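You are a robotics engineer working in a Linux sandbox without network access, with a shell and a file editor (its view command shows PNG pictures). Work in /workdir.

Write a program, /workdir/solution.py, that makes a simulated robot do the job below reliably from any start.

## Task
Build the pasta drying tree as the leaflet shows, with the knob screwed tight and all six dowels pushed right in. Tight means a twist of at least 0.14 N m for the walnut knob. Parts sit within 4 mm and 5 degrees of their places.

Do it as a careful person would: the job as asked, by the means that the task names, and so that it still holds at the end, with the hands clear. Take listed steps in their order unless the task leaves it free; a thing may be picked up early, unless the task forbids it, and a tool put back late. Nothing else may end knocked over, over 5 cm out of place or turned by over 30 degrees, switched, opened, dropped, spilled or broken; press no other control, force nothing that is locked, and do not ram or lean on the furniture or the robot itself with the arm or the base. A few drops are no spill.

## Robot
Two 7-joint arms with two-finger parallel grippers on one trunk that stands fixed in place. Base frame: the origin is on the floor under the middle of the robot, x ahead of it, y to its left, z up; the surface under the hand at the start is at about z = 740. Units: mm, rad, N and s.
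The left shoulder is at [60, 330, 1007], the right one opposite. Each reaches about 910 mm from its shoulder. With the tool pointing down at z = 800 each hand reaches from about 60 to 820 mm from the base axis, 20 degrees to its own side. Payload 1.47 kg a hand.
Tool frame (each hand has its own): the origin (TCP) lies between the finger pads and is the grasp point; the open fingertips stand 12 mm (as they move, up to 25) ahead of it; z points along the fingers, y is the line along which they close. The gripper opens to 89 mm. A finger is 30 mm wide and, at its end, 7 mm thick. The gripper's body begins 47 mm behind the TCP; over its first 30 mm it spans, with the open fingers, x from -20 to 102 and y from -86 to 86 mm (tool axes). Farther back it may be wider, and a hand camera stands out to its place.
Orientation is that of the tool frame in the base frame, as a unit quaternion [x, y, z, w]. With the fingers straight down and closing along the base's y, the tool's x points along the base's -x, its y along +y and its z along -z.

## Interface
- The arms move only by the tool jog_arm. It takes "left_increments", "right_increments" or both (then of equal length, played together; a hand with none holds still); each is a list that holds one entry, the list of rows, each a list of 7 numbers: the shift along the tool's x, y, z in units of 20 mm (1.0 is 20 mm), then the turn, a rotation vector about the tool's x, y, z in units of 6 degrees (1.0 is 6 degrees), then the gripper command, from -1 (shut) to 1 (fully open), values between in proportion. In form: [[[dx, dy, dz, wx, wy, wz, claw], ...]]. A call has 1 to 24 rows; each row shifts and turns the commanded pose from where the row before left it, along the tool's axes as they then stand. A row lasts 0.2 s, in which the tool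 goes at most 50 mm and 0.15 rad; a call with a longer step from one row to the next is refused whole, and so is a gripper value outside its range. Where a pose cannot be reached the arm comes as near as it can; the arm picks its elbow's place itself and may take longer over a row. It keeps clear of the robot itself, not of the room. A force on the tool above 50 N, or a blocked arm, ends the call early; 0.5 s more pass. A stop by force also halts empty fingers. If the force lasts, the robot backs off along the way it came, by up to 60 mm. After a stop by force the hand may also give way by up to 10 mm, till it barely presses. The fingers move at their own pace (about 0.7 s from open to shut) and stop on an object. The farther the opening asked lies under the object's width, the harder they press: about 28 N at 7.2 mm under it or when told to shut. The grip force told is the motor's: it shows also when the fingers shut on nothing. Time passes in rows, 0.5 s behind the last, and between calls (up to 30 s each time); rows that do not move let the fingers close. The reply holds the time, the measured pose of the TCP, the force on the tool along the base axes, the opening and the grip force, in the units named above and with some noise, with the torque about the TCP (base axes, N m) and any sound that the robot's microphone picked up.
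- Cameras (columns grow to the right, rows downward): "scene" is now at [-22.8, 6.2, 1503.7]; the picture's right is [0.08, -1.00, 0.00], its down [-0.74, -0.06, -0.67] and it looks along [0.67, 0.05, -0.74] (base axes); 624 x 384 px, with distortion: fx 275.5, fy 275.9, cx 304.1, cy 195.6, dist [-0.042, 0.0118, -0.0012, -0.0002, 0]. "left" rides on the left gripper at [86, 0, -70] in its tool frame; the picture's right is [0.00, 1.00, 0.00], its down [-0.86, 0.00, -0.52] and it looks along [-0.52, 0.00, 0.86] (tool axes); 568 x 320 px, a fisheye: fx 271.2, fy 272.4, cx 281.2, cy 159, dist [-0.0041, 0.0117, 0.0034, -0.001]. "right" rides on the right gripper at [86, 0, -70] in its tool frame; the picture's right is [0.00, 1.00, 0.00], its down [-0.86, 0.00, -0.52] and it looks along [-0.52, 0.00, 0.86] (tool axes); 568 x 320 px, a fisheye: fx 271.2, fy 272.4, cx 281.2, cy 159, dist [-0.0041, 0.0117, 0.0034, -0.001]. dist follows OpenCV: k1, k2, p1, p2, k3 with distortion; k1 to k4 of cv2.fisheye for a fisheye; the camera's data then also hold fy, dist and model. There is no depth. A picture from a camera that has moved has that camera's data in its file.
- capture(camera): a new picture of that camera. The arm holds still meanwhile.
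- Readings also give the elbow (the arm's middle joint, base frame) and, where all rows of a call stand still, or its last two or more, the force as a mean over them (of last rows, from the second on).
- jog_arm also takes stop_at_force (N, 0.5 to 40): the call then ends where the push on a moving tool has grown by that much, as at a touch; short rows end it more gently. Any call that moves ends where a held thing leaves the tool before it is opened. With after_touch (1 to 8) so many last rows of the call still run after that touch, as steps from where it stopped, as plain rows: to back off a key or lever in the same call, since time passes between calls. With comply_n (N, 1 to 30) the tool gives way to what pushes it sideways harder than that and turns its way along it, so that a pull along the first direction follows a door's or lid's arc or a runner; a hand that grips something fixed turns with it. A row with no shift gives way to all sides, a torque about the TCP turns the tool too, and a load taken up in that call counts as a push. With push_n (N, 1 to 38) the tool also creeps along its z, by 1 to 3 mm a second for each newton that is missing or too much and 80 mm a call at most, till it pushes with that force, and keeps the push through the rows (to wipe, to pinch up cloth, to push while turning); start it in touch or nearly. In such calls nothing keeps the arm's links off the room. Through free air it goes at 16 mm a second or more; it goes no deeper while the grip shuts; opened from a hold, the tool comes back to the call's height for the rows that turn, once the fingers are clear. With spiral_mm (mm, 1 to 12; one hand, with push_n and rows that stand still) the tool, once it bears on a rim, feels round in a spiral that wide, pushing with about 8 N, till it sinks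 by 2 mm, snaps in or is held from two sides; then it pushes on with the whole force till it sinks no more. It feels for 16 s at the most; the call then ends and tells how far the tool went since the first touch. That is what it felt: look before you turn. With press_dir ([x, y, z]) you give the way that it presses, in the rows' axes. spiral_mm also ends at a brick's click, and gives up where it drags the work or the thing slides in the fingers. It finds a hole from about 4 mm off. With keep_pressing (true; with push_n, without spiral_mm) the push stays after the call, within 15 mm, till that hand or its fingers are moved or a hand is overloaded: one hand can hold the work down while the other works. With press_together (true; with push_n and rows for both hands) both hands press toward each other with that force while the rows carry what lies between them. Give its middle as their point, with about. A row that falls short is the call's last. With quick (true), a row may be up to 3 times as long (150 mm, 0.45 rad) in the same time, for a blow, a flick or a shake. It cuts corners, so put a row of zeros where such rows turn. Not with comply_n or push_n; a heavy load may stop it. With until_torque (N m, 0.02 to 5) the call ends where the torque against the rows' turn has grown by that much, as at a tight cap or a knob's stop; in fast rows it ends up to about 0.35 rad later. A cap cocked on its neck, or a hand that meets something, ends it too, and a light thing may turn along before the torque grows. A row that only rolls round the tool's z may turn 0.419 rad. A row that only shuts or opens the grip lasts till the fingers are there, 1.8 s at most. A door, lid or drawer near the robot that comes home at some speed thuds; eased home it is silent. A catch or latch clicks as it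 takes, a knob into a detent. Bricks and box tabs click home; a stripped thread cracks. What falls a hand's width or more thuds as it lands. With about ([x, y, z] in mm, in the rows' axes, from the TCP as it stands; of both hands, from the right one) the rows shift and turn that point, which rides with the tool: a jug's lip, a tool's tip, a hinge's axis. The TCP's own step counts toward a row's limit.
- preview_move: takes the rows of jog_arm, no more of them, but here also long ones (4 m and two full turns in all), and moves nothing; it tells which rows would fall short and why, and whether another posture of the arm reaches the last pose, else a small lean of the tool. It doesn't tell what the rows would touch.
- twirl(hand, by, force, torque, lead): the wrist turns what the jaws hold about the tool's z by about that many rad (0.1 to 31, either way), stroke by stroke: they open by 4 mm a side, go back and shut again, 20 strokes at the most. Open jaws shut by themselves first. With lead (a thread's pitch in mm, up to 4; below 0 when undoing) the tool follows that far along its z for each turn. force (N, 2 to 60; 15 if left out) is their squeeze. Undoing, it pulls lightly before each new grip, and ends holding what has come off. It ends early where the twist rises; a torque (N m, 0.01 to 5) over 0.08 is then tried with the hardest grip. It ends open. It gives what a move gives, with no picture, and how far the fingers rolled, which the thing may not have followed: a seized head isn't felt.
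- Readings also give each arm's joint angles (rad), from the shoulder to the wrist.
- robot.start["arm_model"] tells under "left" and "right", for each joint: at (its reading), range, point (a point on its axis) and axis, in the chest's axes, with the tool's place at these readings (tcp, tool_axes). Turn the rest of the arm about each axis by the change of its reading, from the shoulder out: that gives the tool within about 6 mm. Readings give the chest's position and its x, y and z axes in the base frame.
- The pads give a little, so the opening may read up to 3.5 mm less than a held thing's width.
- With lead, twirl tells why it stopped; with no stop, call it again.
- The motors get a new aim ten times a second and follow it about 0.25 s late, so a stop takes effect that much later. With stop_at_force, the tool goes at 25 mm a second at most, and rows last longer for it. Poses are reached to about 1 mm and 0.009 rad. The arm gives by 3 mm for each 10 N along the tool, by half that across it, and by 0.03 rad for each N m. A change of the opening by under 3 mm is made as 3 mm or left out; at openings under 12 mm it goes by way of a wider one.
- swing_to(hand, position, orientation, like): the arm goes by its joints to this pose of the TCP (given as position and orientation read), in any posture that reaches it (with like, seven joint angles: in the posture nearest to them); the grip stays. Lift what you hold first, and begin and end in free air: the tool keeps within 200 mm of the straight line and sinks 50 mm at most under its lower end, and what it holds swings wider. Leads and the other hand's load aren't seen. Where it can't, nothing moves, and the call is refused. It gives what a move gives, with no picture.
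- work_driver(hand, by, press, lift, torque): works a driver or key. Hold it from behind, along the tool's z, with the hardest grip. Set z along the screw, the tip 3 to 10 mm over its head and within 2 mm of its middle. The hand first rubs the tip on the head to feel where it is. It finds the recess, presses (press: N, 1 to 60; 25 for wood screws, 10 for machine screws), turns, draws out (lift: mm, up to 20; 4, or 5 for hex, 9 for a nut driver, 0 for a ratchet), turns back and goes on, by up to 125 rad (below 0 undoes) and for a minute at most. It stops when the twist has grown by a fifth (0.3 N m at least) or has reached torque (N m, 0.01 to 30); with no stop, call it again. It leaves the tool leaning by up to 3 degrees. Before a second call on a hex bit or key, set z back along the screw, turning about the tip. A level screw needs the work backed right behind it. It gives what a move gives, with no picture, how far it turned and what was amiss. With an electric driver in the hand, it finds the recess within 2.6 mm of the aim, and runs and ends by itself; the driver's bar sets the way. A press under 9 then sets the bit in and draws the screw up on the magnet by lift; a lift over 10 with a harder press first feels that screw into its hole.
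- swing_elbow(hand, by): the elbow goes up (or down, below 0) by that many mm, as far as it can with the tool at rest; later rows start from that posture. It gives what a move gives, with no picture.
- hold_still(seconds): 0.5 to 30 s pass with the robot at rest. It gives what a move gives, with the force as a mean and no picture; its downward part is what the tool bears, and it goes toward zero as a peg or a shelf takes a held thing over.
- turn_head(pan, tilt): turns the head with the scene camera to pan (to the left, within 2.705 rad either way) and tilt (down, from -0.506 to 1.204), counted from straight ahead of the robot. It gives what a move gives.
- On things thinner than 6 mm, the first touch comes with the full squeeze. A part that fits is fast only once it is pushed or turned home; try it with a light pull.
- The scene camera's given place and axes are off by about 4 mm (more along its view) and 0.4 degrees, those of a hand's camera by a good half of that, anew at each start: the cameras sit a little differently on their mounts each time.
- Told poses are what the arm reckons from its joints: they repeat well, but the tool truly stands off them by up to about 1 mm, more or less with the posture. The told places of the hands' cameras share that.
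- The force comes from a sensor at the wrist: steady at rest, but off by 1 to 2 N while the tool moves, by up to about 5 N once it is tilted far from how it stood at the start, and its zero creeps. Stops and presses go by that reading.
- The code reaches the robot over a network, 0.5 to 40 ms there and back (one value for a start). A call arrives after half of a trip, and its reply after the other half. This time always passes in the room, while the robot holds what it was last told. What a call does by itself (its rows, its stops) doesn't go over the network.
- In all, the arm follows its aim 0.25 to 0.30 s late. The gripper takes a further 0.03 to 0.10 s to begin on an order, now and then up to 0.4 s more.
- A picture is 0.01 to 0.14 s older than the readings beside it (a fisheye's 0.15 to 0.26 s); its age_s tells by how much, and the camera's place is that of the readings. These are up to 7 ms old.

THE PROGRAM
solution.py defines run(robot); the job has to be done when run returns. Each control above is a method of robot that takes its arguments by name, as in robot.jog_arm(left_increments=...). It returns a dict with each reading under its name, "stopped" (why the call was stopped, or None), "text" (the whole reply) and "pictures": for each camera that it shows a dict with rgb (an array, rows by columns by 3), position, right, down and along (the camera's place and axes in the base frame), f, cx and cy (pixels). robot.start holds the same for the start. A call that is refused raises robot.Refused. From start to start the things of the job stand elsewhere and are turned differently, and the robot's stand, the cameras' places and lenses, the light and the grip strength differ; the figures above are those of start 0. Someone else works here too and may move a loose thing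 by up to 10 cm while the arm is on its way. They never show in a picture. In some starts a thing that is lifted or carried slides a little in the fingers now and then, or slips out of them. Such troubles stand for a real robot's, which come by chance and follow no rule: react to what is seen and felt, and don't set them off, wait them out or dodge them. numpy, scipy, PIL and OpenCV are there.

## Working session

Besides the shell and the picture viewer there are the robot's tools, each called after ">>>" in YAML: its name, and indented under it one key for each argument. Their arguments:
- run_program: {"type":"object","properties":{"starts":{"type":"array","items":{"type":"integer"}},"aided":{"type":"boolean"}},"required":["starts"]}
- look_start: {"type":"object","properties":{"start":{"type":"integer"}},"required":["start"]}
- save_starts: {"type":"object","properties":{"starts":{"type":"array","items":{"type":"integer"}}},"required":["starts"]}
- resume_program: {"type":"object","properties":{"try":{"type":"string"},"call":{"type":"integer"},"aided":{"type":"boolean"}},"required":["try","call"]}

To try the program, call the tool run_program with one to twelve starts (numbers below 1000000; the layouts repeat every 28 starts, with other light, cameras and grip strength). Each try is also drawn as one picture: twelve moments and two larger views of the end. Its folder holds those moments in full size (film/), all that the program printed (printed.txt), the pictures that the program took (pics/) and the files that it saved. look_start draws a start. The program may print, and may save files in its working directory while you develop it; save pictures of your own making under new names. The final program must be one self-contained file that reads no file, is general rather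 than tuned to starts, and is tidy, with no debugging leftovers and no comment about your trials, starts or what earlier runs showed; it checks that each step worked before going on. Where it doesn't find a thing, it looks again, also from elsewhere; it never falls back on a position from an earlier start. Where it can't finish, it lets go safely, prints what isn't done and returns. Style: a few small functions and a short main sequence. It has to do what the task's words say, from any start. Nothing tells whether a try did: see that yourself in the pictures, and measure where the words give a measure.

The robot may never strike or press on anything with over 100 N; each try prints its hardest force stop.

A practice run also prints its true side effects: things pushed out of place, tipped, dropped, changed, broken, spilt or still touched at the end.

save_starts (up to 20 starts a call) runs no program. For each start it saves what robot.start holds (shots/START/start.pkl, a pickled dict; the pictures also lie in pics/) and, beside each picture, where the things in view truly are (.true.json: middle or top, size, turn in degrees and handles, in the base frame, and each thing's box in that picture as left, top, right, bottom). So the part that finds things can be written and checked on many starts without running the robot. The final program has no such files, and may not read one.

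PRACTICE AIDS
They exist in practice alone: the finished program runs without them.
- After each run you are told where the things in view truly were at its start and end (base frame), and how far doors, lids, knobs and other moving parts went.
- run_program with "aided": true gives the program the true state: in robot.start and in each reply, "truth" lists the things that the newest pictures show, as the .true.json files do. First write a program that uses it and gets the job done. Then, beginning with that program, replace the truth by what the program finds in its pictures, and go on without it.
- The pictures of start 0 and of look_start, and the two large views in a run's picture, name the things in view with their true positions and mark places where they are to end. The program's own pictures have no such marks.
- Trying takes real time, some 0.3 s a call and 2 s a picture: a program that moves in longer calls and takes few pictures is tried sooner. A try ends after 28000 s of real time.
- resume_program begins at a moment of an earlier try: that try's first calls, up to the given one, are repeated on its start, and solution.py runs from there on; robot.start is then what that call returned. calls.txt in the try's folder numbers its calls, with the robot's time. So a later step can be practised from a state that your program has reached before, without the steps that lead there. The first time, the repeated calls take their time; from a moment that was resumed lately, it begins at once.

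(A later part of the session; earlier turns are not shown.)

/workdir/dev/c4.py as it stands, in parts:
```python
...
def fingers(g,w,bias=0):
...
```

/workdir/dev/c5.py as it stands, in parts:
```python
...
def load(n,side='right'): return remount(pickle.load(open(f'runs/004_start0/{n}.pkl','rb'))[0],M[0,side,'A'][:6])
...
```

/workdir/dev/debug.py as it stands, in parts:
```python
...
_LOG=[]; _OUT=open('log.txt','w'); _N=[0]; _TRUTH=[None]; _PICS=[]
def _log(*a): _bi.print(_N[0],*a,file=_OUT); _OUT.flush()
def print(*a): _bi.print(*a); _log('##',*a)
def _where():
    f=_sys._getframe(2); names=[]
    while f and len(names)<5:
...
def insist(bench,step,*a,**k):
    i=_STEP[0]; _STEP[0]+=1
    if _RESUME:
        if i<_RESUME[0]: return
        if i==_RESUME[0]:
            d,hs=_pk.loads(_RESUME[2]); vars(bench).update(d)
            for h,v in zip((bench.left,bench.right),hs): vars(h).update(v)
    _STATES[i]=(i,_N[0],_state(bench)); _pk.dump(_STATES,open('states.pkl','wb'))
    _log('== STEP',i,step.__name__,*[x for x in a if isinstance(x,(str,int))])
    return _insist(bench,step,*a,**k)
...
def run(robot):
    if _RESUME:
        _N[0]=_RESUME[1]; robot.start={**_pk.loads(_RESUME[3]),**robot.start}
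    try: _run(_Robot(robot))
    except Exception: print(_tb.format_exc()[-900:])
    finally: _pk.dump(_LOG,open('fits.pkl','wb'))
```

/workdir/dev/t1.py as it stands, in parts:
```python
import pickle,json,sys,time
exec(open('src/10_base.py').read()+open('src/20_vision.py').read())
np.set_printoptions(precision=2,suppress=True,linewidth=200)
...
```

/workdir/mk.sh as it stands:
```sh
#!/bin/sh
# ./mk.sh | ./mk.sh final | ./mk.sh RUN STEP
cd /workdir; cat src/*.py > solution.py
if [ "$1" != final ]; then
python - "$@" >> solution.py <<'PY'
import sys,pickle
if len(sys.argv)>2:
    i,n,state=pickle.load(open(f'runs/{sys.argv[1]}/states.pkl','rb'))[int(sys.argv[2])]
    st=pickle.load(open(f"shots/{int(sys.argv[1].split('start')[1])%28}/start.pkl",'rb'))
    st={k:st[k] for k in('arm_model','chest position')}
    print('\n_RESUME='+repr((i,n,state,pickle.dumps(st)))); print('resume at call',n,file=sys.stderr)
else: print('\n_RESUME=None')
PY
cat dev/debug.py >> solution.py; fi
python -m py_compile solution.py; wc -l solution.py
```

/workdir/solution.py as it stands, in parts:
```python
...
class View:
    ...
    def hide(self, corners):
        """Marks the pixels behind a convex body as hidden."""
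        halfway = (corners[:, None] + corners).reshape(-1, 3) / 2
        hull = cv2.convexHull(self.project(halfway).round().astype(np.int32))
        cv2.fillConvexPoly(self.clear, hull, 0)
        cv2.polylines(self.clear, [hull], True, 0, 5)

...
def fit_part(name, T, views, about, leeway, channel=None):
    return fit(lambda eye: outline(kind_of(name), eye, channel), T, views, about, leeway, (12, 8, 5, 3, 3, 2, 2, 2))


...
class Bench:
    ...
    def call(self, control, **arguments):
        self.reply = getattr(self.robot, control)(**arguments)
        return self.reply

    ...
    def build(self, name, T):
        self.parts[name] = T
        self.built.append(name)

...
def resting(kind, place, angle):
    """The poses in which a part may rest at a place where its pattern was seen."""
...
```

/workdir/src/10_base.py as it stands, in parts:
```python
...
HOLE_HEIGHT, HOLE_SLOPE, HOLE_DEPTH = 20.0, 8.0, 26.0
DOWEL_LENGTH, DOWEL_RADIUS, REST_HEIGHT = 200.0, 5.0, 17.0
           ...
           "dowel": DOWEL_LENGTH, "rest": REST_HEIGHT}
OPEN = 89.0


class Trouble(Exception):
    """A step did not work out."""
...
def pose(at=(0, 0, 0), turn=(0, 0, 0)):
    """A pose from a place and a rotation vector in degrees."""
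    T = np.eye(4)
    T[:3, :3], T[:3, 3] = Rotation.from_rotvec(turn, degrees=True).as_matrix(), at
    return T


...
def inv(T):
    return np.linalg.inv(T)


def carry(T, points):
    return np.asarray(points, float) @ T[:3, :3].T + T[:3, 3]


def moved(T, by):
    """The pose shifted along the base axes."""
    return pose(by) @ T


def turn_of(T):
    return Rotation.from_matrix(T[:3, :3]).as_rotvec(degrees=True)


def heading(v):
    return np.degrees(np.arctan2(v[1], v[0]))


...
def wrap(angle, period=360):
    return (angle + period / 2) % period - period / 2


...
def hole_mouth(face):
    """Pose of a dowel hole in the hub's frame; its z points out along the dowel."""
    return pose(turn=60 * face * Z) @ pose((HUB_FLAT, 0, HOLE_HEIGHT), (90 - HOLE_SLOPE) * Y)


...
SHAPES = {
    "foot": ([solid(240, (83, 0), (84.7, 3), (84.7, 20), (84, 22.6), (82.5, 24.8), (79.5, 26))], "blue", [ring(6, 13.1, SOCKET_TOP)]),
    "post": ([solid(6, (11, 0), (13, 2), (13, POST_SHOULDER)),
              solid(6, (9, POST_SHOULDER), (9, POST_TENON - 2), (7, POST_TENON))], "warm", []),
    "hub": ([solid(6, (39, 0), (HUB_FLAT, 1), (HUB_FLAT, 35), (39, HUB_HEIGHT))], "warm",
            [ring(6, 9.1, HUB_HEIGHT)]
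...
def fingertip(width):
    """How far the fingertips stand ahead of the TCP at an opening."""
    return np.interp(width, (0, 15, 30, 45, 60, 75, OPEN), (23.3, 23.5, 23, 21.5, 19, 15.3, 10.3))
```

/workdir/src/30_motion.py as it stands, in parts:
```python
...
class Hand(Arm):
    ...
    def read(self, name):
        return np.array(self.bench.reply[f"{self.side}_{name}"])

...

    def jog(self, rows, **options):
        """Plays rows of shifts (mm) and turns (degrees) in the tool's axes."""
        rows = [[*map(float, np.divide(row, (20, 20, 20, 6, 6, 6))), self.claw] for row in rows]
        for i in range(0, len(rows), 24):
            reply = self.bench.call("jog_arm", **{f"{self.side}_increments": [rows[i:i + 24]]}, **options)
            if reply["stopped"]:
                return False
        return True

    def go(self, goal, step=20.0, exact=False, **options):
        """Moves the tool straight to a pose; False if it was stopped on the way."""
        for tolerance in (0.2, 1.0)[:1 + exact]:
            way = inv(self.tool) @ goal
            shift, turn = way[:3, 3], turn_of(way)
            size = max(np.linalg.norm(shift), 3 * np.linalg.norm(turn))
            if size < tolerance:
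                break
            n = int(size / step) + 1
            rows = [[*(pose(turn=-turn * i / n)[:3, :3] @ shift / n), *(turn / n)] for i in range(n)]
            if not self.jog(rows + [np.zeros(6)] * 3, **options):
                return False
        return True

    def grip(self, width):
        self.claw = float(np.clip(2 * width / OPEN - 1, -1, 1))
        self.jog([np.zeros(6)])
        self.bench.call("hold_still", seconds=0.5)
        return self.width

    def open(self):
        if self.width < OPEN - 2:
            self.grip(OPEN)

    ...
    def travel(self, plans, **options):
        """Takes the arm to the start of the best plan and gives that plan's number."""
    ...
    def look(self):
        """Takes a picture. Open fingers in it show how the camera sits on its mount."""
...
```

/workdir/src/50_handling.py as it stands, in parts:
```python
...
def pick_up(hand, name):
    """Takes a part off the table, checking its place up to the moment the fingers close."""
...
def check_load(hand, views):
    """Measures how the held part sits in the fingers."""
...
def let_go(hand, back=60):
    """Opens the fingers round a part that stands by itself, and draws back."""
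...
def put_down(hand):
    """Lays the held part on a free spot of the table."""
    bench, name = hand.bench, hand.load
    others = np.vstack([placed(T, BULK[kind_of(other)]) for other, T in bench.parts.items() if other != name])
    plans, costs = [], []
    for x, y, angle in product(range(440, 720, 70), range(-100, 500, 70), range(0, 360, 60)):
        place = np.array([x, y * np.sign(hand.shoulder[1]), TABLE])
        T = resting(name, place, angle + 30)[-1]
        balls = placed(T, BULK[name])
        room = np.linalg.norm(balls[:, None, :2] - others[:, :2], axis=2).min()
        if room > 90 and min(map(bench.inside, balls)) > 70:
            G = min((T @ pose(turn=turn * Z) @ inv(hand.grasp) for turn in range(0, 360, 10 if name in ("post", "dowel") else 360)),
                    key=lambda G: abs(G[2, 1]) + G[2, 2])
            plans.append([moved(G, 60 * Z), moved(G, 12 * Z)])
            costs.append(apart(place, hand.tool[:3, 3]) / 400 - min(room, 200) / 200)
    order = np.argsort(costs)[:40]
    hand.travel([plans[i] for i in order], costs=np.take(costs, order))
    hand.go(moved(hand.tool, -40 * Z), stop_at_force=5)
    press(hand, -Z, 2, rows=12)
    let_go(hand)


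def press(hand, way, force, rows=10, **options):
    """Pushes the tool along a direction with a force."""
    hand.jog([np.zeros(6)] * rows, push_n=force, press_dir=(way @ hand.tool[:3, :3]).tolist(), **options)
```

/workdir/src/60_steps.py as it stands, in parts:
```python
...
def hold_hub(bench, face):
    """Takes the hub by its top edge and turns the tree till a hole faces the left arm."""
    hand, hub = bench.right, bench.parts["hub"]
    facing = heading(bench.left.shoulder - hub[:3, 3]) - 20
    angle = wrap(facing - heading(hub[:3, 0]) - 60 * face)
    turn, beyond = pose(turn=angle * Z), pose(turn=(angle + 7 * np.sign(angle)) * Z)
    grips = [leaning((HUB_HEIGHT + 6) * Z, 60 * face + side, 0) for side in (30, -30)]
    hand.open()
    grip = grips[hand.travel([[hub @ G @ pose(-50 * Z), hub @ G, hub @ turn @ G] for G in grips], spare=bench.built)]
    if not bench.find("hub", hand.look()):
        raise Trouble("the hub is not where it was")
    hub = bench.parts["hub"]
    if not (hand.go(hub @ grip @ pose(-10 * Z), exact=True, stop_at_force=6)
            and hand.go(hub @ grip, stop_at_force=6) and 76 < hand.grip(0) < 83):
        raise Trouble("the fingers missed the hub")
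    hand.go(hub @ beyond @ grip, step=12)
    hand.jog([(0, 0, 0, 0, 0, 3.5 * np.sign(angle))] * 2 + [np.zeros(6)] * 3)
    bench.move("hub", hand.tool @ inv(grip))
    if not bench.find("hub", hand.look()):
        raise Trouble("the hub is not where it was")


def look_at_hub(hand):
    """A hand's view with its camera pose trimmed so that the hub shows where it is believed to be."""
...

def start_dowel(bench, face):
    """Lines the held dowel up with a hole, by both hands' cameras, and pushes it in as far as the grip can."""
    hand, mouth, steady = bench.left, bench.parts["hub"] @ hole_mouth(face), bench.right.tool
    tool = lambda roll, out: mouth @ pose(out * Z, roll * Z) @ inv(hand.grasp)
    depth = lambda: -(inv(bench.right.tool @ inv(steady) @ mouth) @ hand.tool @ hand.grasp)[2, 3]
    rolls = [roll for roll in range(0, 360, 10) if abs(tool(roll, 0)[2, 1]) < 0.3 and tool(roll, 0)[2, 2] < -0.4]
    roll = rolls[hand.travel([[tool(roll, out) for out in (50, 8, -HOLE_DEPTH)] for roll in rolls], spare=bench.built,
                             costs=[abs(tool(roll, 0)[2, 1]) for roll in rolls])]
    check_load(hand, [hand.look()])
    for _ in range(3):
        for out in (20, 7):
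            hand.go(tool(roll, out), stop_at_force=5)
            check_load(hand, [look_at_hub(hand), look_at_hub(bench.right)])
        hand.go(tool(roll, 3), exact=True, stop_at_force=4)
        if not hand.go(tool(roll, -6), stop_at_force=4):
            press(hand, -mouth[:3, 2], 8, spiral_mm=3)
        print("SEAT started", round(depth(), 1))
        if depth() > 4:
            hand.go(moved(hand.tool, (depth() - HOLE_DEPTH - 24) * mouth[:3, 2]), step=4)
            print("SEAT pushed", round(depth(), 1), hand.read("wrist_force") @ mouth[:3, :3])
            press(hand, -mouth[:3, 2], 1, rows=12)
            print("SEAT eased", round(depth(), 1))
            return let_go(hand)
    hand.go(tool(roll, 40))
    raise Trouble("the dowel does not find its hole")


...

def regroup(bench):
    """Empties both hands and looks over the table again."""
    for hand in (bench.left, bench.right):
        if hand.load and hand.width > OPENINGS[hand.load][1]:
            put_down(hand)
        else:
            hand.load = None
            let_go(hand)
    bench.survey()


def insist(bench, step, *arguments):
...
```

>>> resume_program:
  try: "018_start2"
  call: 248
  aided: true

```text
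start 2: the program ran to its end; ended at 591 s after 38 calls; force stops 0; side effects: tree hub is still touched; picture: runs/019_start2/film.png
truly, at the start (base frame, mm): marble foot middle [627.0, -56.0, 772.0], turned -87.0 degrees; beech post middle [610.0, -445.0, 753.0], turned 108.0 degrees; six-sided hub middle [760.0, -340.0, 758.0], turned 20.0 degrees; birch dowel middle [499.0, 172.0, 757.0], turned 11.0 degrees; birch dowel middle [538.0, 180.0, 757.0], turned 11.0 degrees; birch dowel middle [577.0, 187.0, 757.0], turned 11.0 degrees; birch dowel middle [618.0, 195.0, 757.0], turned -169.0 degrees; birch dowel middle [656.0, 202.0, 757.0], turned 11.0 degrees; birch dowel middle [695.0, 209.0, 757.0], turned 11.0 degrees; walnut knob middle [748.0, -191.0, 758.0], turned 55.0 degrees; dowel rest middle [598.0, 191.0, 748.0], turned -79.0 degrees
truly, at the end (base frame, mm): marble foot middle [534.0, -174.0, 772.0], turned -126.0 degrees; beech post middle [531.0, -174.0, 923.0], turned -65.0 degrees; six-sided hub middle [529.0, -175.0, 1053.0], turned 55.0 degrees; birch dowel middle [597.0, -81.0, 1065.0], turned -6.0 degrees; birch dowel middle [477.0, -73.0, 1066.0], turned 59.0 degrees; birch dowel middle [577.0, 187.0, 757.0], turned 11.0 degrees; birch dowel middle [617.0, 195.0, 757.0], turned -169.0 degrees; birch dowel middle [656.0, 202.0, 757.0], turned 11.0 degrees; birch dowel middle [695.0, 209.0, 757.0], turned 11.0 degrees; walnut knob middle [528.0, -175.0, 1090.0], turned -9.0 degrees
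0 t503 L [ 453.9  -32.6 1087.4] F0.2 [-0.2  0.1 -0.2] hub 0 ['d23.6 h55 z9 -8/96', 'd7.6 h118 z16 65/98']
1 t504 L [ 456.   -35.6 1087. ] F3.7 [-1.9  3.1  0.4] hub 0 ['d23.3 h56 z9 -8/96', 'd9.1 h117 z15 65/99']
2 t506 L [ 457.3  -37.2 1087.2] F8.5 [-4.8  6.9  2. ] hub 0 ['d22.9 h55 z11 -6/96', 'd8.5 h117 z16 65/99']
3 t508 L [ 458.   -38.9 1087.4] F12.7 [-7.  10.4  2.8] hub 1 ['d23.5 h55 z11 -4/96', 'd9.3 h117 z17 65/99']
4 t509 L [ 460.4  -40.7 1087.3] F17.9 [-9.3 14.9  3.7] hub 1 ['d23.9 h54 z12 -3/97', 'd9.7 h117 z17 64/98']
5 t511 L [ 462.7  -43.7 1086.9] F19.7 [-10.3  16.5   3.8] hub 2 ['d23.3 h54 z12 -2/97', 'd11.3 h116 z15 64/98']
6 t512 L [ 464.3  -46.8 1086. ] F20.4 [-10.5  17.2   3.8] hub 2 ['d23.5 h53 z12 -2/97', 'd14.1 h116 z14 61/98']
7 t514 L [ 465.7  -50.  1084.6] F20.2 [-10.2  17.2   3.3] hub 2 ['d23.4 h53 z13 -2/98', 'd18.2 h116 z13 60/98']
8 t516 L [ 467.8  -53.8 1084.2] F19.8 [-10.1  16.8   2.9] hub 2 ['d24.0 h53 z13 -2/98', 'd22.2 h117 z13 60/98']
9 t517 L [ 469.2  -56.  1084.3] F22.8 [-11.5  19.3   3.9] hub 2 ['d23.4 h53 z13 -1/98', 'd23.5 h117 z13 59/98']
10 t519 L [ 471.3  -58.2 1085.3] F28.1 [-14.6  23.4   5.9] hub 2 ['d23.3 h53 z14 0/98', 'd23.0 h116 z14 60/98']
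11 t520 L [ 473.1  -63.2 1083.1] F22.3 [-11.4  18.9   3.2] hub 2 ['d23.4 h53 z13 -1/98', 'd25.3 h116 z13 59/98']
12 t522 L [ 474.5  -65.  1083.7] F27.3 [-14.2  22.8   5.3] hub 2 ['d24.1 h53 z14 0/98', 'd25.3 h116 z13 59/98']
eased t525 L [ 467.6  -56.7 1082.1] F1.9 [ 0.3  2.8 -3.1] hub 1 ['d23.3 h54 z12 -3/97', 'd25.7 h117 z13 60/98']
open t527 L [ 467.1  -58.1 1084.3] F0.5 [-0.4  0.3  0.1] hub 1 ['d23.9 h54 z12 -5/97', 'd25.3 h117 z13 60/98']
back t529 L [ 447.3  -19.3 1167.4] F0.5 [-0.3  0.4  0. ] hub 1 ['d23.9 h54 z12 -5/97', 'd25.3 h117 z13 60/98']
wait t550 L [ 447.3  -19.3 1167.3] F0.3 [-0.2  0.2  0.2] hub 1 ['d23.9 h54 z12 -5/97', 'd25.3 h117 z13 59/98']
wait t570 L [ 447.3  -19.3 1167.3] F0.5 [-0.3  0.4  0.1] hub 1 ['d23.9 h54 z12 -5/97', 'd25.3 h117 z13 59/98']
wait t591 L [ 447.3  -19.3 1167.3] F0.6 [-0.6  0.4  0.1] hub 1 ['d23.9 h54 z12 -6/97', 'd25.3 h117 z13 59/98']
```

```bash
cd /workdir && grep -n "== STEP\|##" runs/018_start23/log.txt | cut -c1-120 | head -20; N=$(grep "put_down" runs/018_start23/log.txt | tail -1 | cut -d' ' -f1); SKIP=zzzz W=400 dev/lg 018_start23 $((N-2)) $((N+32)) | sed -e 's/foot [^;]*; //' -e 's/dowel [^;]*; //g' -e 's/rest [^;]*//' | cut -c1-200 | grep -v "File\|\^\^" | head -50
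```

```text
1:0 == STEP 0 survey
14:12 == STEP 1 push_on post
60:44 ## SEAT post [-1.  -0.7 -1.3] [0.4 0.4 1.9]
64:47 == STEP 2 push_on hub
114:78 ## SEAT hub [ 0.4 -0.6 -0.7] [-0.1 -0.3 -1.2]
118:81 == STEP 3 screw_knob
180:117 ## Setback: the knob is not where it was
205:134 ## Setback: the knob is not where it was
230:151 ## Setback: the knob is not where it was
255:168 ## Setback: the knob is not where it was
256:168 ## Traceback (most recent call last):
105 t168 jog_arm r grip<let_go<put_down<screw_knob  [ 649.7 -320.9  780. ] F [-0.2  0.3  0. ] M [-0.05, -0.01, 0.0] w 54.7  
107 t171 jog_arm r go<let_go<put_down<screw_knob  [ 641.5 -354.7  870.3] F [-0.1  0.4 -0.3] M [-0.04, 0.0, 0.01] w 54.7  
108 t172 jog_arm r grip<open<pick_up<screw_knob  [ 641.5 -354.6  870.2] F [-0.2  0.3 -0.2] M [-0.04, -0.02, 0.0] w 88.7  
114    truth right post [638, -68, 922] -40/0; hub [638, -68, 1052] 138/0; knob [674, -265, 758] -136/180
114    FIT 42 knob find<pick_up<screw_knob share 0.00 mid [ 649.9 -320.   768.1] moved [ 0.  0. -0.] [ 0.  0. -0.]
114    FIT 43 knob find<pick_up<screw_knob share 0.57 mid [ 674.4 -266.   758. ] moved [-3.1  1.5 -0. ] [-0.  -0.  -1.3]
114    FIT 44 knob find<pick_up<screw_knob share 0.58 mid [ 674.4 -266.   758. ] moved [-3.1  1.5 -0. ] [-0.  -0.  -3.9]
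114    FIT 45 knob find<pick_up<screw_knob share 0.59 mid [ 674.4 -266.1  758. ] moved [-3.1  1.4 -0. ] [-0.  -0.   1.1]
114    FIT 46 knob find<pick_up<screw_knob share 0.23 mid [ 566.3 -713.8  758. ] moved [-11.2   1.2   0. ] [-0.   0.   0.2]
114    FIT 47 knob find<pick_up<screw_knob share 0.29 mid [ 565.5 -719.1  758. ] moved [-12.   -4.1   0. ] [ 0.  -0.   0.3]
114    FIT 48 knob find<pick_up<screw_knob share 0.29 mid [ 563.7 -722.3  758. ] moved [-13.8  -7.3   0. ] [0.  0.  1.5]
117    truth right post [638, -68, 922] -40/0; hub [638, -68, 1052] 138/0; knob [674, -265, 758] -136/180
117    FIT 49 knob find<pick_up<screw_knob share 0.51 mid [ 674.4 -265.3  758. ] moved [-0.   0.8  0. ] [-0.  -0.   3.8]
117    FIT 50 knob find<pick_up<screw_knob share 0.50 mid [ 674.4 -265.3  758. ] moved [ 6.9 -0.3 -0. ] [-0.  -0.  -1.6]
117    FIT 51 knob find<pick_up<screw_knob share 0.52 mid [ 674.4 -265.3  758. ] moved [ 6.9 -0.3 -0. ] [-0.  -0.  -1.3]
117    FIT 52 knob find<pick_up<screw_knob share 0.51 mid [ 674.4 -265.3  758. ] moved [ 6.9 -0.3  0. ] [-0.  -0.   1.4]
117    FIT 53 knob find<pick_up<screw_knob share 0.00 mid [ 537.5 -710.   758. ] moved [0. 0. 0.] [0. 0. 0.]
117    FIT 54 knob find<pick_up<screw_knob share 0.00 mid [ 537.5 -710.   758. ] moved [ 0. -0.  0.] [ 0.  0. -0.]
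117    FIT 55 knob find<pick_up<screw_knob share 0.00 mid [ 537.5 -710.   758. ] moved [ 0. -0.  0.] [0. 0. 0.]
117 ## Setback: the knob is not where it was
118 t183 jog_arm l grip<let_go<regroup  [ 329.9  619.7 1079.9] F [ 0.   0.7 -0.4] M [-0.09, -0.03, -0.04] w 88.7  
120 t186 jog_arm l go<let_go<regroup  [ 308.9  598.3 1173.7] F [ 0.   0.2 -0.5] M [0.0, -0.03, -0.01] w 88.7  
121 t188 jog_arm r grip<let_go<regroup  [ 674.1 -266.2  875.3] F [-0.1  0.3 -0.1] M [-0.04, -0.03, 0.01] w 88.7  
123 t191 jog_arm r go<let_go<regroup  [ 674.6 -266.7  977.2] F [-0.3  0.1 -0.3] M [-0.02, -0.05, 0.01] w 88.7  
129 t198 turn_head r survey<regroup {'pan': 0, 'tilt': 0.85} [ 329.6 -619.8 1079.9] F [-0.2  0.2 -0.2] M [-0.05, -0.03, -0.03] w 88.7  
130    truth scene post [638, -68, 922] -40/0; hub [638, -68, 1052] 138/0; knob [674, -265, 758] -136/180
134    truth right post [638, -68, 922] -40/0; hub [638, -68, 1052] 138/0; knob [674, -265, 758] -136/180
134    FIT 56 knob find<pick_up<screw_knob share 0.47 mid [ 674.4 -265.3  758. ] moved [ -3.1 -10.3   0. ] [-0.  -0.  -0.8]
134    FIT 57 knob find<pick_up<screw_knob share 0.48 mid [ 674.3 -265.3  758. ] moved [4.3 2.2 0. ] [-0.  -0.  -1.1]
134    FIT 58 knob find<pick_up<screw_knob share 0.49 mid [ 674.4 -265.3  758. ] moved [4.4 2.2 0. ] [-0.  -0.  -3.1]
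134    FIT 59 knob find<pick_up<screw_knob share 0.51 mid [ 674.3 -265.3  758. ] moved [4.3 2.2 0. ] [-0.  -0.  -1.5]
134    FIT 60 knob find<pick_up<screw_knob share 0.00 mid [570.  152.5 758. ] moved [0. 0. 0.] [0. 0. 0.]
134    FIT 61 knob find<pick_up<screw_knob share 0.00 mid [570.  152.5 758. ] moved [0. 0. 0.] [ 0.  0. -0.]
134    FIT 62 knob find<pick_up<screw_knob share 0.00 mid [570.  152.5 758. ] moved [ 0. -0.  0.] [0. 0. 0.]
134 ## Setback: the knob is not where it was
135 t206 jog_arm l grip<let_go<regroup  [ 330.1  619.7 1079.8] F [-0.1  0.1 -0.7] M [0.02, -0.06, -0.02] w 88.7  
137 t209 jog_arm l go<let_go<regroup  [ 308.7  598.6 1174. ] F [ 0.2  0.3 -0.4] M [-0.03, 0.0, -0.01] w 88.7  
138 t210 jog_arm r grip<let_go<regroup  [ 677.4 -255.6  875.3] F [-0.3  0.2 -0.5] M [-0.03, -0.04, 0.01] w 88.7  
    try: _run(_Robot(robot))
    insist(bench, screw_knob)
    return _insist(bench,step,*a,**k)
    raise Trouble("too many setbacks")
<run_path>.Trouble: too many setbacks
```

```bash
cd /workdir && SKIP=zzzz W=400 dev/lg 018_start23 81 106 | sed -e 's/foot [^;]*; //' -e 's/dowel [^;]*; //g' -e 's/rest [^;]*//' | cut -c1-220 | grep -v "File\|\^\^" | head -40; python - <<'EOF'
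import json,glob
for n in range(28):
    d=json.load(open(f'/workdir/shots/{n}/pics/000_scene.true.json'))['things']
    print(n,[(t['centre'][:2],t['tilt']) for t in d if 'knob' in t['name']],end='; ')
EOF
```

```text
81 t135 jog_arm r go<let_go<push_on  [ 604.8  -62.  1156.5] F [-0.1  0.3 -0.3] M [-0.07, -0.03, -0.03] w 88.7  
81 == STEP 3 screw_knob
86    truth right post [638, -68, 922] -40/0; hub [638, -68, 1052] 138/0; knob [808, -101, 758] 39/0; 
86    FIT 31 knob find<pick_up<screw_knob share 0.00 mid [817.5 -90.  758. ] moved [0. 0. 0.] [0. 0. 0.]
86    FIT 32 knob find<pick_up<screw_knob share 1.00 mid [ 808.  -100.5  758. ] moved [ 3.  2. -0.] [ 0.  -0.   0.9]
86    FIT 33 knob find<pick_up<screw_knob share 1.00 mid [ 808.  -100.5  758. ] moved [ 3.  2. -0.] [ 0.  -0.  -0.4]
86    FIT 34 knob find<pick_up<screw_knob share 1.00 mid [ 808.  -100.5  758. ] moved [ 3.  2. -0.] [ 0.  -0.  -0.7]
86    FIT 35 knob find<pick_up<screw_knob share 0.33 mid [755.7 134.3 758. ] moved [-4.3 -8.2 -0. ] [ 0.  -0.  -0.7]
86    FIT 36 knob find<pick_up<screw_knob share 0.29 mid [756.2 134.2 758. ] moved [-3.8 -8.3 -0. ] [0.  0.  0.8]
86    FIT 37 knob find<pick_up<screw_knob share 0.33 mid [755.8 134.2 758. ] moved [-4.2 -8.3 -0. ] [ 0.   0.  -0.6]
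89    truth right post [638, -68, 922] -40/0; hub [638, -68, 1052] 138/0; knob [808, -101, 758] 39/0; 
89    FIT 38 knob find<pick_up<screw_knob share 1.00 mid [ 808.1 -100.8  758. ] moved [ 0.1 -0.2 -0. ] [-0.   0.  -0.1]
90 t145 jog_arm r grip<pick_up<screw_knob  [ 778.  -117.4  861.2] F [-0.2  0.4 -0.2] M [-0.04, -0.02, -0.03] w 59.9  
92 t148 jog_arm r go<pick_up<screw_knob  [ 795.9 -107.5  806.6] F [-0.1  0.4 -0.1] M [-0.06, 0.0, -0.02] w 59.9  
93 t150 jog_arm r go<pick_up<screw_knob {'stop_at_force': 7} [ 807.9 -101.   769.5] F [-0.3  0.3 -0.1] M [-0.04, -0.01, -0.02] w 59.9  
94    truth right post [638, -68, 922] -40/0; hub [638, -68, 1052] 138/0; knob [808, -101, 758] 39/0; 
94    FIT 39 knob find<pick_up<screw_knob share 0.96 mid [ 808.6 -100.4  757.9] moved [ 0.5  0.3 -0.1] [-0.   0.   3.6]
95 t152 jog_arm r grip<pick_up<screw_knob  [ 807.9 -101.   769.6] F [-0.2  0.4 -0.3] M [-0.05, -0.03, -0.03] w 33.1  
97 t156 jog_arm r go<pick_up<screw_knob  [ 808.1 -101.5  840.3] F [-0.2  0.3 -0.5] M [-0.04, -0.02, -0.02] w 33.1  
98    truth right post [638, -68, 922] -40/0; hub [638, -68, 1052] 138/0; knob [808, -101, 828] 39/0; 
98    FIT 40 knob check_load<pick_up<screw_knob share 0.99 mid [ 808.8 -101.   828.4] moved [-0.1  0.1  0.2] [-0.  -0.4 -0. ]
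98    FIT 41 knob check_load<pick_up<screw_knob share 0.75 mid [ 807.6 -101.7  825. ] moved [-3.1  0.   2.1] [-0.  -0.5 -0. ]
103 t164 jog_arm r go<put_down<screw_knob {'stop_at_force': 5} [ 649.8 -320.8  790.1] F [-0.2  0.6 -0.3] M [-0.07, -0.02, 0.0] w 33.1  
104 t167 jog_arm r press<put_down<screw_knob {'push_n': 2, 'press_dir': [-0.58, 0.01, 0.81]} [ 649.7 -320.9  780. ] F [-0.1  0.4 -0.1] M [-0.07, 0.0, 0.01] w 33.1  
105 t168 jog_arm r grip<let_go<put_down<screw_knob  [ 649.7 -320.9  780. ] F [-0.2  0.3  0. ] M [-0.05, -0.01, 0.0] w 54.7  
    try: _run(_Robot(robot))
    insist(bench, screw_knob)
    return _insist(bench,step,*a,**k)
    raise Trouble("too many setbacks")
<run_path>.Trouble: too many setbacks

0 [([734.0, -250.0], 0)]; 1 [([687.0, -361.0], 0)]; 2 [([748.0, -191.0], 0)]; 3 [([695.0, -418.0], 0)]; 4 [([726.0, -320.0], 0)]; 5 [([770.0, -211.0], 0)]; 6 [([710.0, -279.0], 0)]; 7 [([622.0, -250.0], 0)]; 8 [([708.0, -247.0], 0)]; 9 [([773.0, -355.0], 0)]; 10 [([643.0, -43.0], 0)]; 11 [([708.0, -475.0], 0)]; 12 [([649.0, -524.0], 0)]; 13 [([656.0, -451.0], 0)]; 14 [([770.0, -377.0], 0)]; 15 [([751.0, -356.0], 0)]; 16 [([674.0, -312.0], 0)]; 17 [([700.0, -442.0], 0)]; 18 [([676.0, -218.0], 0)]; 19 [([553.0, -343.0], 0)]; 20 [([573.0, -503.0], 0)]; 21 [([773.0, -74.0], 0)]; 22 [([795.0, -150.0], 0)]; 23 [([808.0, -101.0], 0)]; 24 [([574.0, -178.0], 0)]; 25 [([776.0, -285.0], 0)]; 26 [([701.0, -356.0], 0)]; 27 [([694.0, -339.0], 0)]; 
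```

```bash
cd /workdir && python - <<'EOF'
import re
def sub(f,a,b):
    s=open(f).read(); assert s.count(a)==1,(f,a,s.count(a)); open(f,'w').write(s.replace(a,b))
sub('src/50_handling.py','''    hand.go(moved(hand.tool, -40 * Z), stop_at_force=5)
    press(hand, -Z, 2, rows=12)
''','''    hand.go(moved(hand.tool, -85 * Z), stop_at_force=3)
    press(hand, -Z, 1.5, rows=12)
''')
sub('src/30_motion.py','''    def jog(self, rows, **options):
        """Plays rows of shifts (mm) and turns (degrees) in the tool's axes."""
        rows = [[*map(float, np.divide(row, (20, 20, 20, 6, 6, 6))), self.claw] for row in rows]
        for i in range(0, len(rows), 24):
            reply = self.bench.call("jog_arm", **{f"{self.side}_increments": [rows[i:i + 24]]}, **options)
            if reply["stopped"]:
                return False
        return True

    def go(self, goal, step=20.0, exact=False, **options):
        """Moves the tool straight to a pose; False if it was stopped on the way."""
        for tolerance in (0.2, 1.0)[:1 + exact]:
            way = inv(self.tool) @ goal
            shift, turn = way[:3, 3], turn_of(way)
            size = max(np.linalg.norm(shift), 3 * np.linalg.norm(turn))
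            if size < tolerance:
                break
            n = int(size / step) + 1
            rows = [[*(pose(turn=-turn * i / n)[:3, :3] @ shift / n), *(turn / n)] for i in range(n)]
            if not self.jog(rows + [np.zeros(6)] * 3, **options):
                return False
        return True
''','''    def increments(self, rows):
        """Rows of shifts (mm) and turns (degrees) in the tool's axes as jog_arm takes them."""
        rows = [[*map(float, np.divide(row, (20, 20, 20, 6, 6, 6))), self.claw] for row in rows]
        return {f"{self.side}_increments": [rows]}

    def jog(self, rows, **options):
        return not any(self.bench.call("jog_arm", **self.increments(rows[i:i + 24]), **options)["stopped"]
                       for i in range(0, len(rows), 24))

    def rows_to(self, goal, count):
        """Rows that take the tool straight to a pose and let it settle there."""
        way = inv(self.tool) @ goal
        shift, turn = way[:3, 3] / count, turn_of(way) / count
        return [[*carry(pose(turn=-turn * i), shift), *turn] for i in range(count)] + [np.zeros(6)] * 3

    def go(self, goal, step=20.0, exact=False, **options):
        """Moves the tool straight to a pose; False if it was stopped on the way."""
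        for tolerance in (0.2, 1.0)[:1 + exact]:
            way = inv(self.tool) @ goal
            size = max(np.linalg.norm(way[:3, 3]), 3 * np.linalg.norm(turn_of(way)))
            if size > tolerance and not self.jog(self.rows_to(goal, int(size / step) + 1), **options):
                return False
        return True
''')
s=open('src/60_steps.py').read()
a=s.index('def start_dowel'); b=s.index('def regroup')
new='''def squeeze(bench, way, force, travel):
    """Pushes the left hand along a line, up to a force or a travel, and eases off again.

    The right hand leans against the push, so that the tree stays upright and the dowel cannot jam."""
    left, right = bench.left, bench.right
    start, steady, zero = left.tool, right.tool, left.read("wrist_force")
    for aim in (force, 0):
        for _ in range(30):
            gone = (left.tool - start)[:3, 3] @ way
            more = aim - (zero - left.read("wrist_force")) @ way
            print("SEAT", round(gone, 1), round(aim - more, 1), (left.read("wrist_force") - zero + (aim - more) * way), (right.tool - steady)[:3, 3], right.width)
            if np.sign(aim - 1) * more < 1.5 or (aim and gone > travel):
                break
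            give = ARM_GIVE * np.clip(more, -12, 6) * way
            bench.call("jog_arm", **left.increments(left.rows_to(moved(start, gone * way + give), 2)),
                       **right.increments(right.rows_to(moved(steady, -give), 2)))


def start_dowel(bench, face):
    """Lines the held dowel up with a hole, by both hands' cameras, and pushes it in as far as the grip can."""
    hand, mouth, steady = bench.left, bench.parts["hub"] @ hole_mouth(face), bench.right.tool
    tool = lambda roll, out: mouth @ pose(out * Z, roll * Z) @ inv(hand.grasp)
    depth = lambda: -(inv(bench.right.tool @ inv(steady) @ mouth) @ hand.tool @ hand.grasp)[2, 3]
    rolls = [roll for roll in range(0, 360, 10) if abs(tool(roll, 0)[2, 1]) < 0.3 and tool(roll, 0)[2, 2] < -0.4]
    roll = rolls[hand.travel([[tool(roll, out) for out in (50, 8, -HOLE_DEPTH)] for roll in rolls], spare=bench.built,
                             costs=[abs(tool(roll, 0)[2, 1]) for roll in rolls])]
    check_load(hand, [hand.look()])
    for _ in range(3):
        for out in (20, 7):
            hand.go(tool(roll, out), stop_at_force=5)
            check_load(hand, [look_at_hub(hand), look_at_hub(bench.right)])
        hand.go(tool(roll, 3), exact=True, stop_at_force=4)
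        if not hand.go(tool(roll, -6), stop_at_force=4):
            press(hand, -mouth[:3, 2], 8, spiral_mm=3)
            press(hand, -mouth[:3, 2], 1, rows=12)
        print("SEAT started", round(depth(), 1))
        if depth() > 4:
            squeeze(bench, -mouth[:3, 2], 30, HOLE_DEPTH + 1 - depth())
            return let_go(hand)
    hand.go(tool(roll, 40))
    raise Trouble("the dowel does not find its hole")


def see_dowel(bench, face):
    """The pose of a dowel that sits in the hub, as the left camera shows it, or None."""
    view, mouth = look_at_hub(bench.left), bench.parts["hub"] @ hole_mouth(face)
    view.hide(carry(bench.parts["hub"], SHAPES["hub"][0][0]))
    T, share = max((fit_part("dowel", mouth @ pose(-depth * Z, droop * Y), [view], mouth, (0.3, 0.3, 10, 2, 2, 0.1), "any")
                    for depth, droop in ((HOLE_DEPTH, 0), (20, 2), (12, 4))), key=lambda result: result[1])
    print("SEAT seen", -(inv(mouth) @ T)[2, 3].round(1), turn_of(inv(mouth) @ T), round(share, 2))
    return T if share > 0.4 else None


def push_home(bench, face):
    """Pushes on a dowel's end with the tips of the shut fingers. Gives how deep it then sits."""
    hand, mouth = bench.left, bench.parts["hub"] @ hole_mouth(face)
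    tool = lambda dowel, roll, out: dowel @ pose((DOWEL_LENGTH + fingertip(0) + out) * Z, roll * Z) @ pose(turn=180 * Y)
    rolls = (0, 30, -30)
    hand.grip(0)
    roll = rolls[hand.travel([[tool(mouth, roll, out) for out in (15, -HOLE_DEPTH)] for roll in rolls],
                             spare=bench.built, costs=np.abs(rolls) / 30)]
    dowel = see_dowel(bench, face)
    if dowel is None:
        raise Trouble("the dowel is not in its hole")
    hand.go(tool(dowel, roll, 6), exact=True, stop_at_force=3)
    squeeze(bench, -dowel[:3, 2], 38, 45)
    depth = DOWEL_LENGTH + fingertip(0) - np.linalg.norm((hand.tool - mouth)[:3, 3])
    hand.go(tool(mouth, roll, 15))
    print("SEAT felt", round(depth, 1))
    see_dowel(bench, face)
    return depth


def fit_dowel(bench, slot, face):
    name, rest = f"dowel {face}", bench.parts["rest"]
    if name in bench.built:
        hold_hub(bench, face)
    else:
        if "dowel" not in bench.parts:
            across = rest[:3, 1] * np.sign(rest[0, 1])
            bench.parts["dowel"] = resting("dowel", rest[:3, 3] + (40 * slot - 100) * across, heading(rest[:3, 0]))[0]
        pick_up(bench.left, "dowel")
        hold_hub(bench, face)
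        start_dowel(bench, face)
        del bench.parts["dowel"]
        bench.build(name, bench.parts["hub"] @ hole_mouth(face) @ pose(-HOLE_DEPTH * Z))
    if not any(push_home(bench, face) > HOLE_DEPTH - 3 for _ in range(2)):
        raise Trouble("the dowel does not go home")
    bench.right.grip(OPEN)
    bench.right.go(moved(bench.right.tool, 50 * Z))


'''
s=s[:a]+new+s[b:]
s=s.replace("60 * face + side, 0) for side in (30, -30)]","60 * face + side, 0) for side in (90, -90)]")
open('src/60_steps.py','w').write(s)
sub('src/10_base.py','OPEN = 89.0\n','OPEN, ARM_GIVE = 89.0, 0.42\n')
EOF
python - <<'EOF'
import sys; sys.path.insert(0,'/workdir')
import os; os.chdir('/workdir'); os.system('./mk.sh final')
from solution import *
np.set_printoptions(precision=2,suppress=True)
m=hole_mouth(0); print(m); print(m@pose(turn=180*Y)); print(m@pose(turn=2*Y))
EOF
./mk.sh 018_start2 4
```

```text
1127 solution.py
[[ 0.14  0.    0.99 40.  ]
 [ 0.    1.    0.    0.  ]
 [-0.99  0.    0.14 20.  ]
 [ 0.    0.    0.    1.  ]]
[[-0.14  0.   -0.99 40.  ]
 [ 0.    1.    0.    0.  ]
 [ 0.99  0.   -0.14 20.  ]
 [ 0.    0.    0.    1.  ]]
[[ 0.1   0.    0.99 40.  ]
 [ 0.    1.    0.    0.  ]
 [-0.99  0.    0.1  20.  ]
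 [ 0.    0.    0.    1.  ]]
1195 solution.pyresume at call 156
```

```bash
cd /workdir && python - <<'EOF'
s=open('dev/debug.py').read()
s=s.replace("def print(*a): _bi.print(*a); _log('##',*a)","def print(*a):\n    if not str(a[0]).startswith('SEAT'): _bi.print(_N[0],*a)\n    _log('##',*a)")
s=s.replace("def _log(*a): _bi.print(_N[0],*a,file=_OUT); _OUT.flush()","def _log(*a): _bi.print(_N[0],*a,file=_OUT); _OUT.flush()\n_T0=__import__('time').process_time")
s=s.replace("_log('== STEP',i,step.__name__,","_log('== STEP',i,step.__name__,'cpu%.0f'%_T0(),")
s=s.replace("_tb.format_exc()[-900:]","_tb.format_exc()[-500:]")
open('dev/debug.py','w').write(s)
EOF
./mk.sh 018_start2 4
```

```text
1198 solution.py
resume at call 156
```

>>> resume_program:
  try: "018_start2"
  call: 156
  aided: true

```text
start 2: the program ran to its end; ended at 382 s after 0 calls; force stops 0; side effects: none; picture: runs/020_start2/film.png
truly, at the start (base frame, mm): marble foot middle [627.0, -56.0, 772.0], turned -87.0 degrees; beech post middle [610.0, -445.0, 753.0], turned 108.0 degrees; six-sided hub middle [760.0, -340.0, 758.0], turned 20.0 degrees; birch dowel middle [499.0, 172.0, 757.0], turned 11.0 degrees; birch dowel middle [538.0, 180.0, 757.0], turned 11.0 degrees; birch dowel middle [577.0, 187.0, 757.0], turned 11.0 degrees; birch dowel middle [618.0, 195.0, 757.0], turned -169.0 degrees; birch dowel middle [656.0, 202.0, 757.0], turned 11.0 degrees; birch dowel middle [695.0, 209.0, 757.0], turned 11.0 degrees; walnut knob middle [748.0, -191.0, 758.0], turned 55.0 degrees; dowel rest middle [598.0, 191.0, 748.0], turned -79.0 degrees
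truly, at the end (base frame, mm): marble foot middle [527.0, -176.0, 772.0], turned -86.0 degrees; beech post middle [527.0, -176.0, 922.0], turned -26.0 degrees; six-sided hub middle [527.0, -176.0, 1052.0], turned 95.0 degrees; birch dowel middle [499.0, 172.0, 757.0], turned 11.0 degrees; birch dowel middle [538.0, 180.0, 757.0], turned 11.0 degrees; birch dowel middle [577.0, 187.0, 757.0], turned 11.0 degrees; birch dowel middle [618.0, 195.0, 757.0], turned -169.0 degrees; birch dowel middle [656.0, 202.0, 757.0], turned 11.0 degrees; birch dowel middle [695.0, 209.0, 757.0], turned 11.0 degrees; walnut knob middle [527.0, -176.0, 1088.0], turned 30.0 degrees
156 Traceback (most recent call last):
  File "solution.py", line 1196, in run
    try: _run(_Robot(robot))
         ~~~~^^^^^^^^^^^^^^^
  File "solution.py", line 1122, in run
    hub = bench.parts["hub"]
          ~~~~~~~~~~~^^^^^^^
KeyError: 'hub'
```

```bash
cd /workdir && cat > dev/ed.py <<'EOF'
def sub(f,a,b):
    f='/workdir/src/'+[x for x in __import__('os').listdir('/workdir/src') if x.startswith(f)][0]
    s=open(f).read(); assert s.count(a)==1,(f,a,s.count(a)); open(f,'w').write(s.replace(a,b))
EOF
python - <<'EOF'
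import sys; sys.path.insert(0,'dev')
from ed import sub
sub('60','''    angle = wrap(facing - heading(hub[:3, 0]) - 60 * face)
''','''    angle = wrap(facing - heading(hub[:3, 0]) - 60 * face)
    if "dowel 0" not in bench.built:
        hub = bench.parts["hub"] = hub @ pose(turn=(angle - wrap(angle, 60)) * Z)
        angle = wrap(angle, 60)
''')
sub('60','''    hub = bench.parts["hub"]
    first = round((heading(bench.left.shoulder - hub[:3, 3]) - 20 - heading(hub[:3, 0])) / 60)
    for slot in range(6):
        insist(bench, fit_dowel, slot, (first + slot) % 6)
''','''    for face in range(6):
        insist(bench, fit_dowel, face)
''')
sub('60','def fit_dowel(bench, slot, face):','def fit_dowel(bench, face):')
sub('60','(40 * slot - 100)','(40 * face - 100)')
EOF
./mk.sh 018_start2 4
```

```text
1199 solution.py
resume at call 156
```

>>> resume_program:
  try: "018_start2"
  call: 156
  aided: true

```text
start 2: the program ran to its end; ended at 778 s after 280 calls; force stops 0; side effects: tree hub is still touched; tree arm4 is still touched; picture: runs/021_start2/film.png
truly, at the start (base frame, mm): marble foot middle [627.0, -56.0, 772.0], turned -87.0 degrees; beech post middle [610.0, -445.0, 753.0], turned 108.0 degrees; six-sided hub middle [760.0, -340.0, 758.0], turned 20.0 degrees; birch dowel middle [499.0, 172.0, 757.0], turned 11.0 degrees; birch dowel middle [538.0, 180.0, 757.0], turned 11.0 degrees; birch dowel middle [577.0, 187.0, 757.0], turned 11.0 degrees; birch dowel middle [618.0, 195.0, 757.0], turned -169.0 degrees; birch dowel middle [656.0, 202.0, 757.0], turned 11.0 degrees; birch dowel middle [695.0, 209.0, 757.0], turned 11.0 degrees; walnut knob middle [748.0, -191.0, 758.0], turned 55.0 degrees; dowel rest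 middle [598.0, 191.0, 748.0], turned -79.0 degrees
truly, at the end (base frame, mm): marble foot middle [528.0, -175.0, 772.0], turned 177.0 degrees; beech post middle [528.0, -175.0, 924.0], turned -122.0 degrees; six-sided hub middle [528.0, -175.0, 1054.0], turned -6.0 degrees; birch dowel middle [640.0, -190.0, 1065.0], turned -66.0 degrees; birch dowel middle [592.0, -82.0, 1064.0], turned -6.0 degrees; birch dowel middle [578.0, 185.0, 757.0], turned 10.0 degrees; birch dowel middle [619.0, 193.0, 824.0], turned -170.0 degrees; birch dowel middle [657.0, 200.0, 757.0], turned 10.0 degrees; birch dowel middle [696.0, 207.0, 757.0], turned 10.0 degrees; walnut knob middle [528.0, -175.0, 1090.0], turned -66.0 degrees; dowel rest middle [599.0, 188.0, 748.0], turned -80.0 degrees; small pasta board middle [980.0, 355.0, 748.0], turned -85.0 degrees
247 Setback: the dowel is not in its hole
436 Setback: the hub is not where it was
436 oose(plans, **options)
  File "solution.py", line 547, in choose
    q = np.vstack([np.vstack([self.guesses(plan[0]), self.read("joint angles")]) for plan in plans])
    return _nx.concatenate(arrs, 0, dtype=dtype, casting=casting)
           ~~~~~~~~~~~~~~~^^^^^^^^^^^^^^^^^^^^^^^^^^^^^^^^^^^^^^^
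ValueError: need at least one array to concatenate
```

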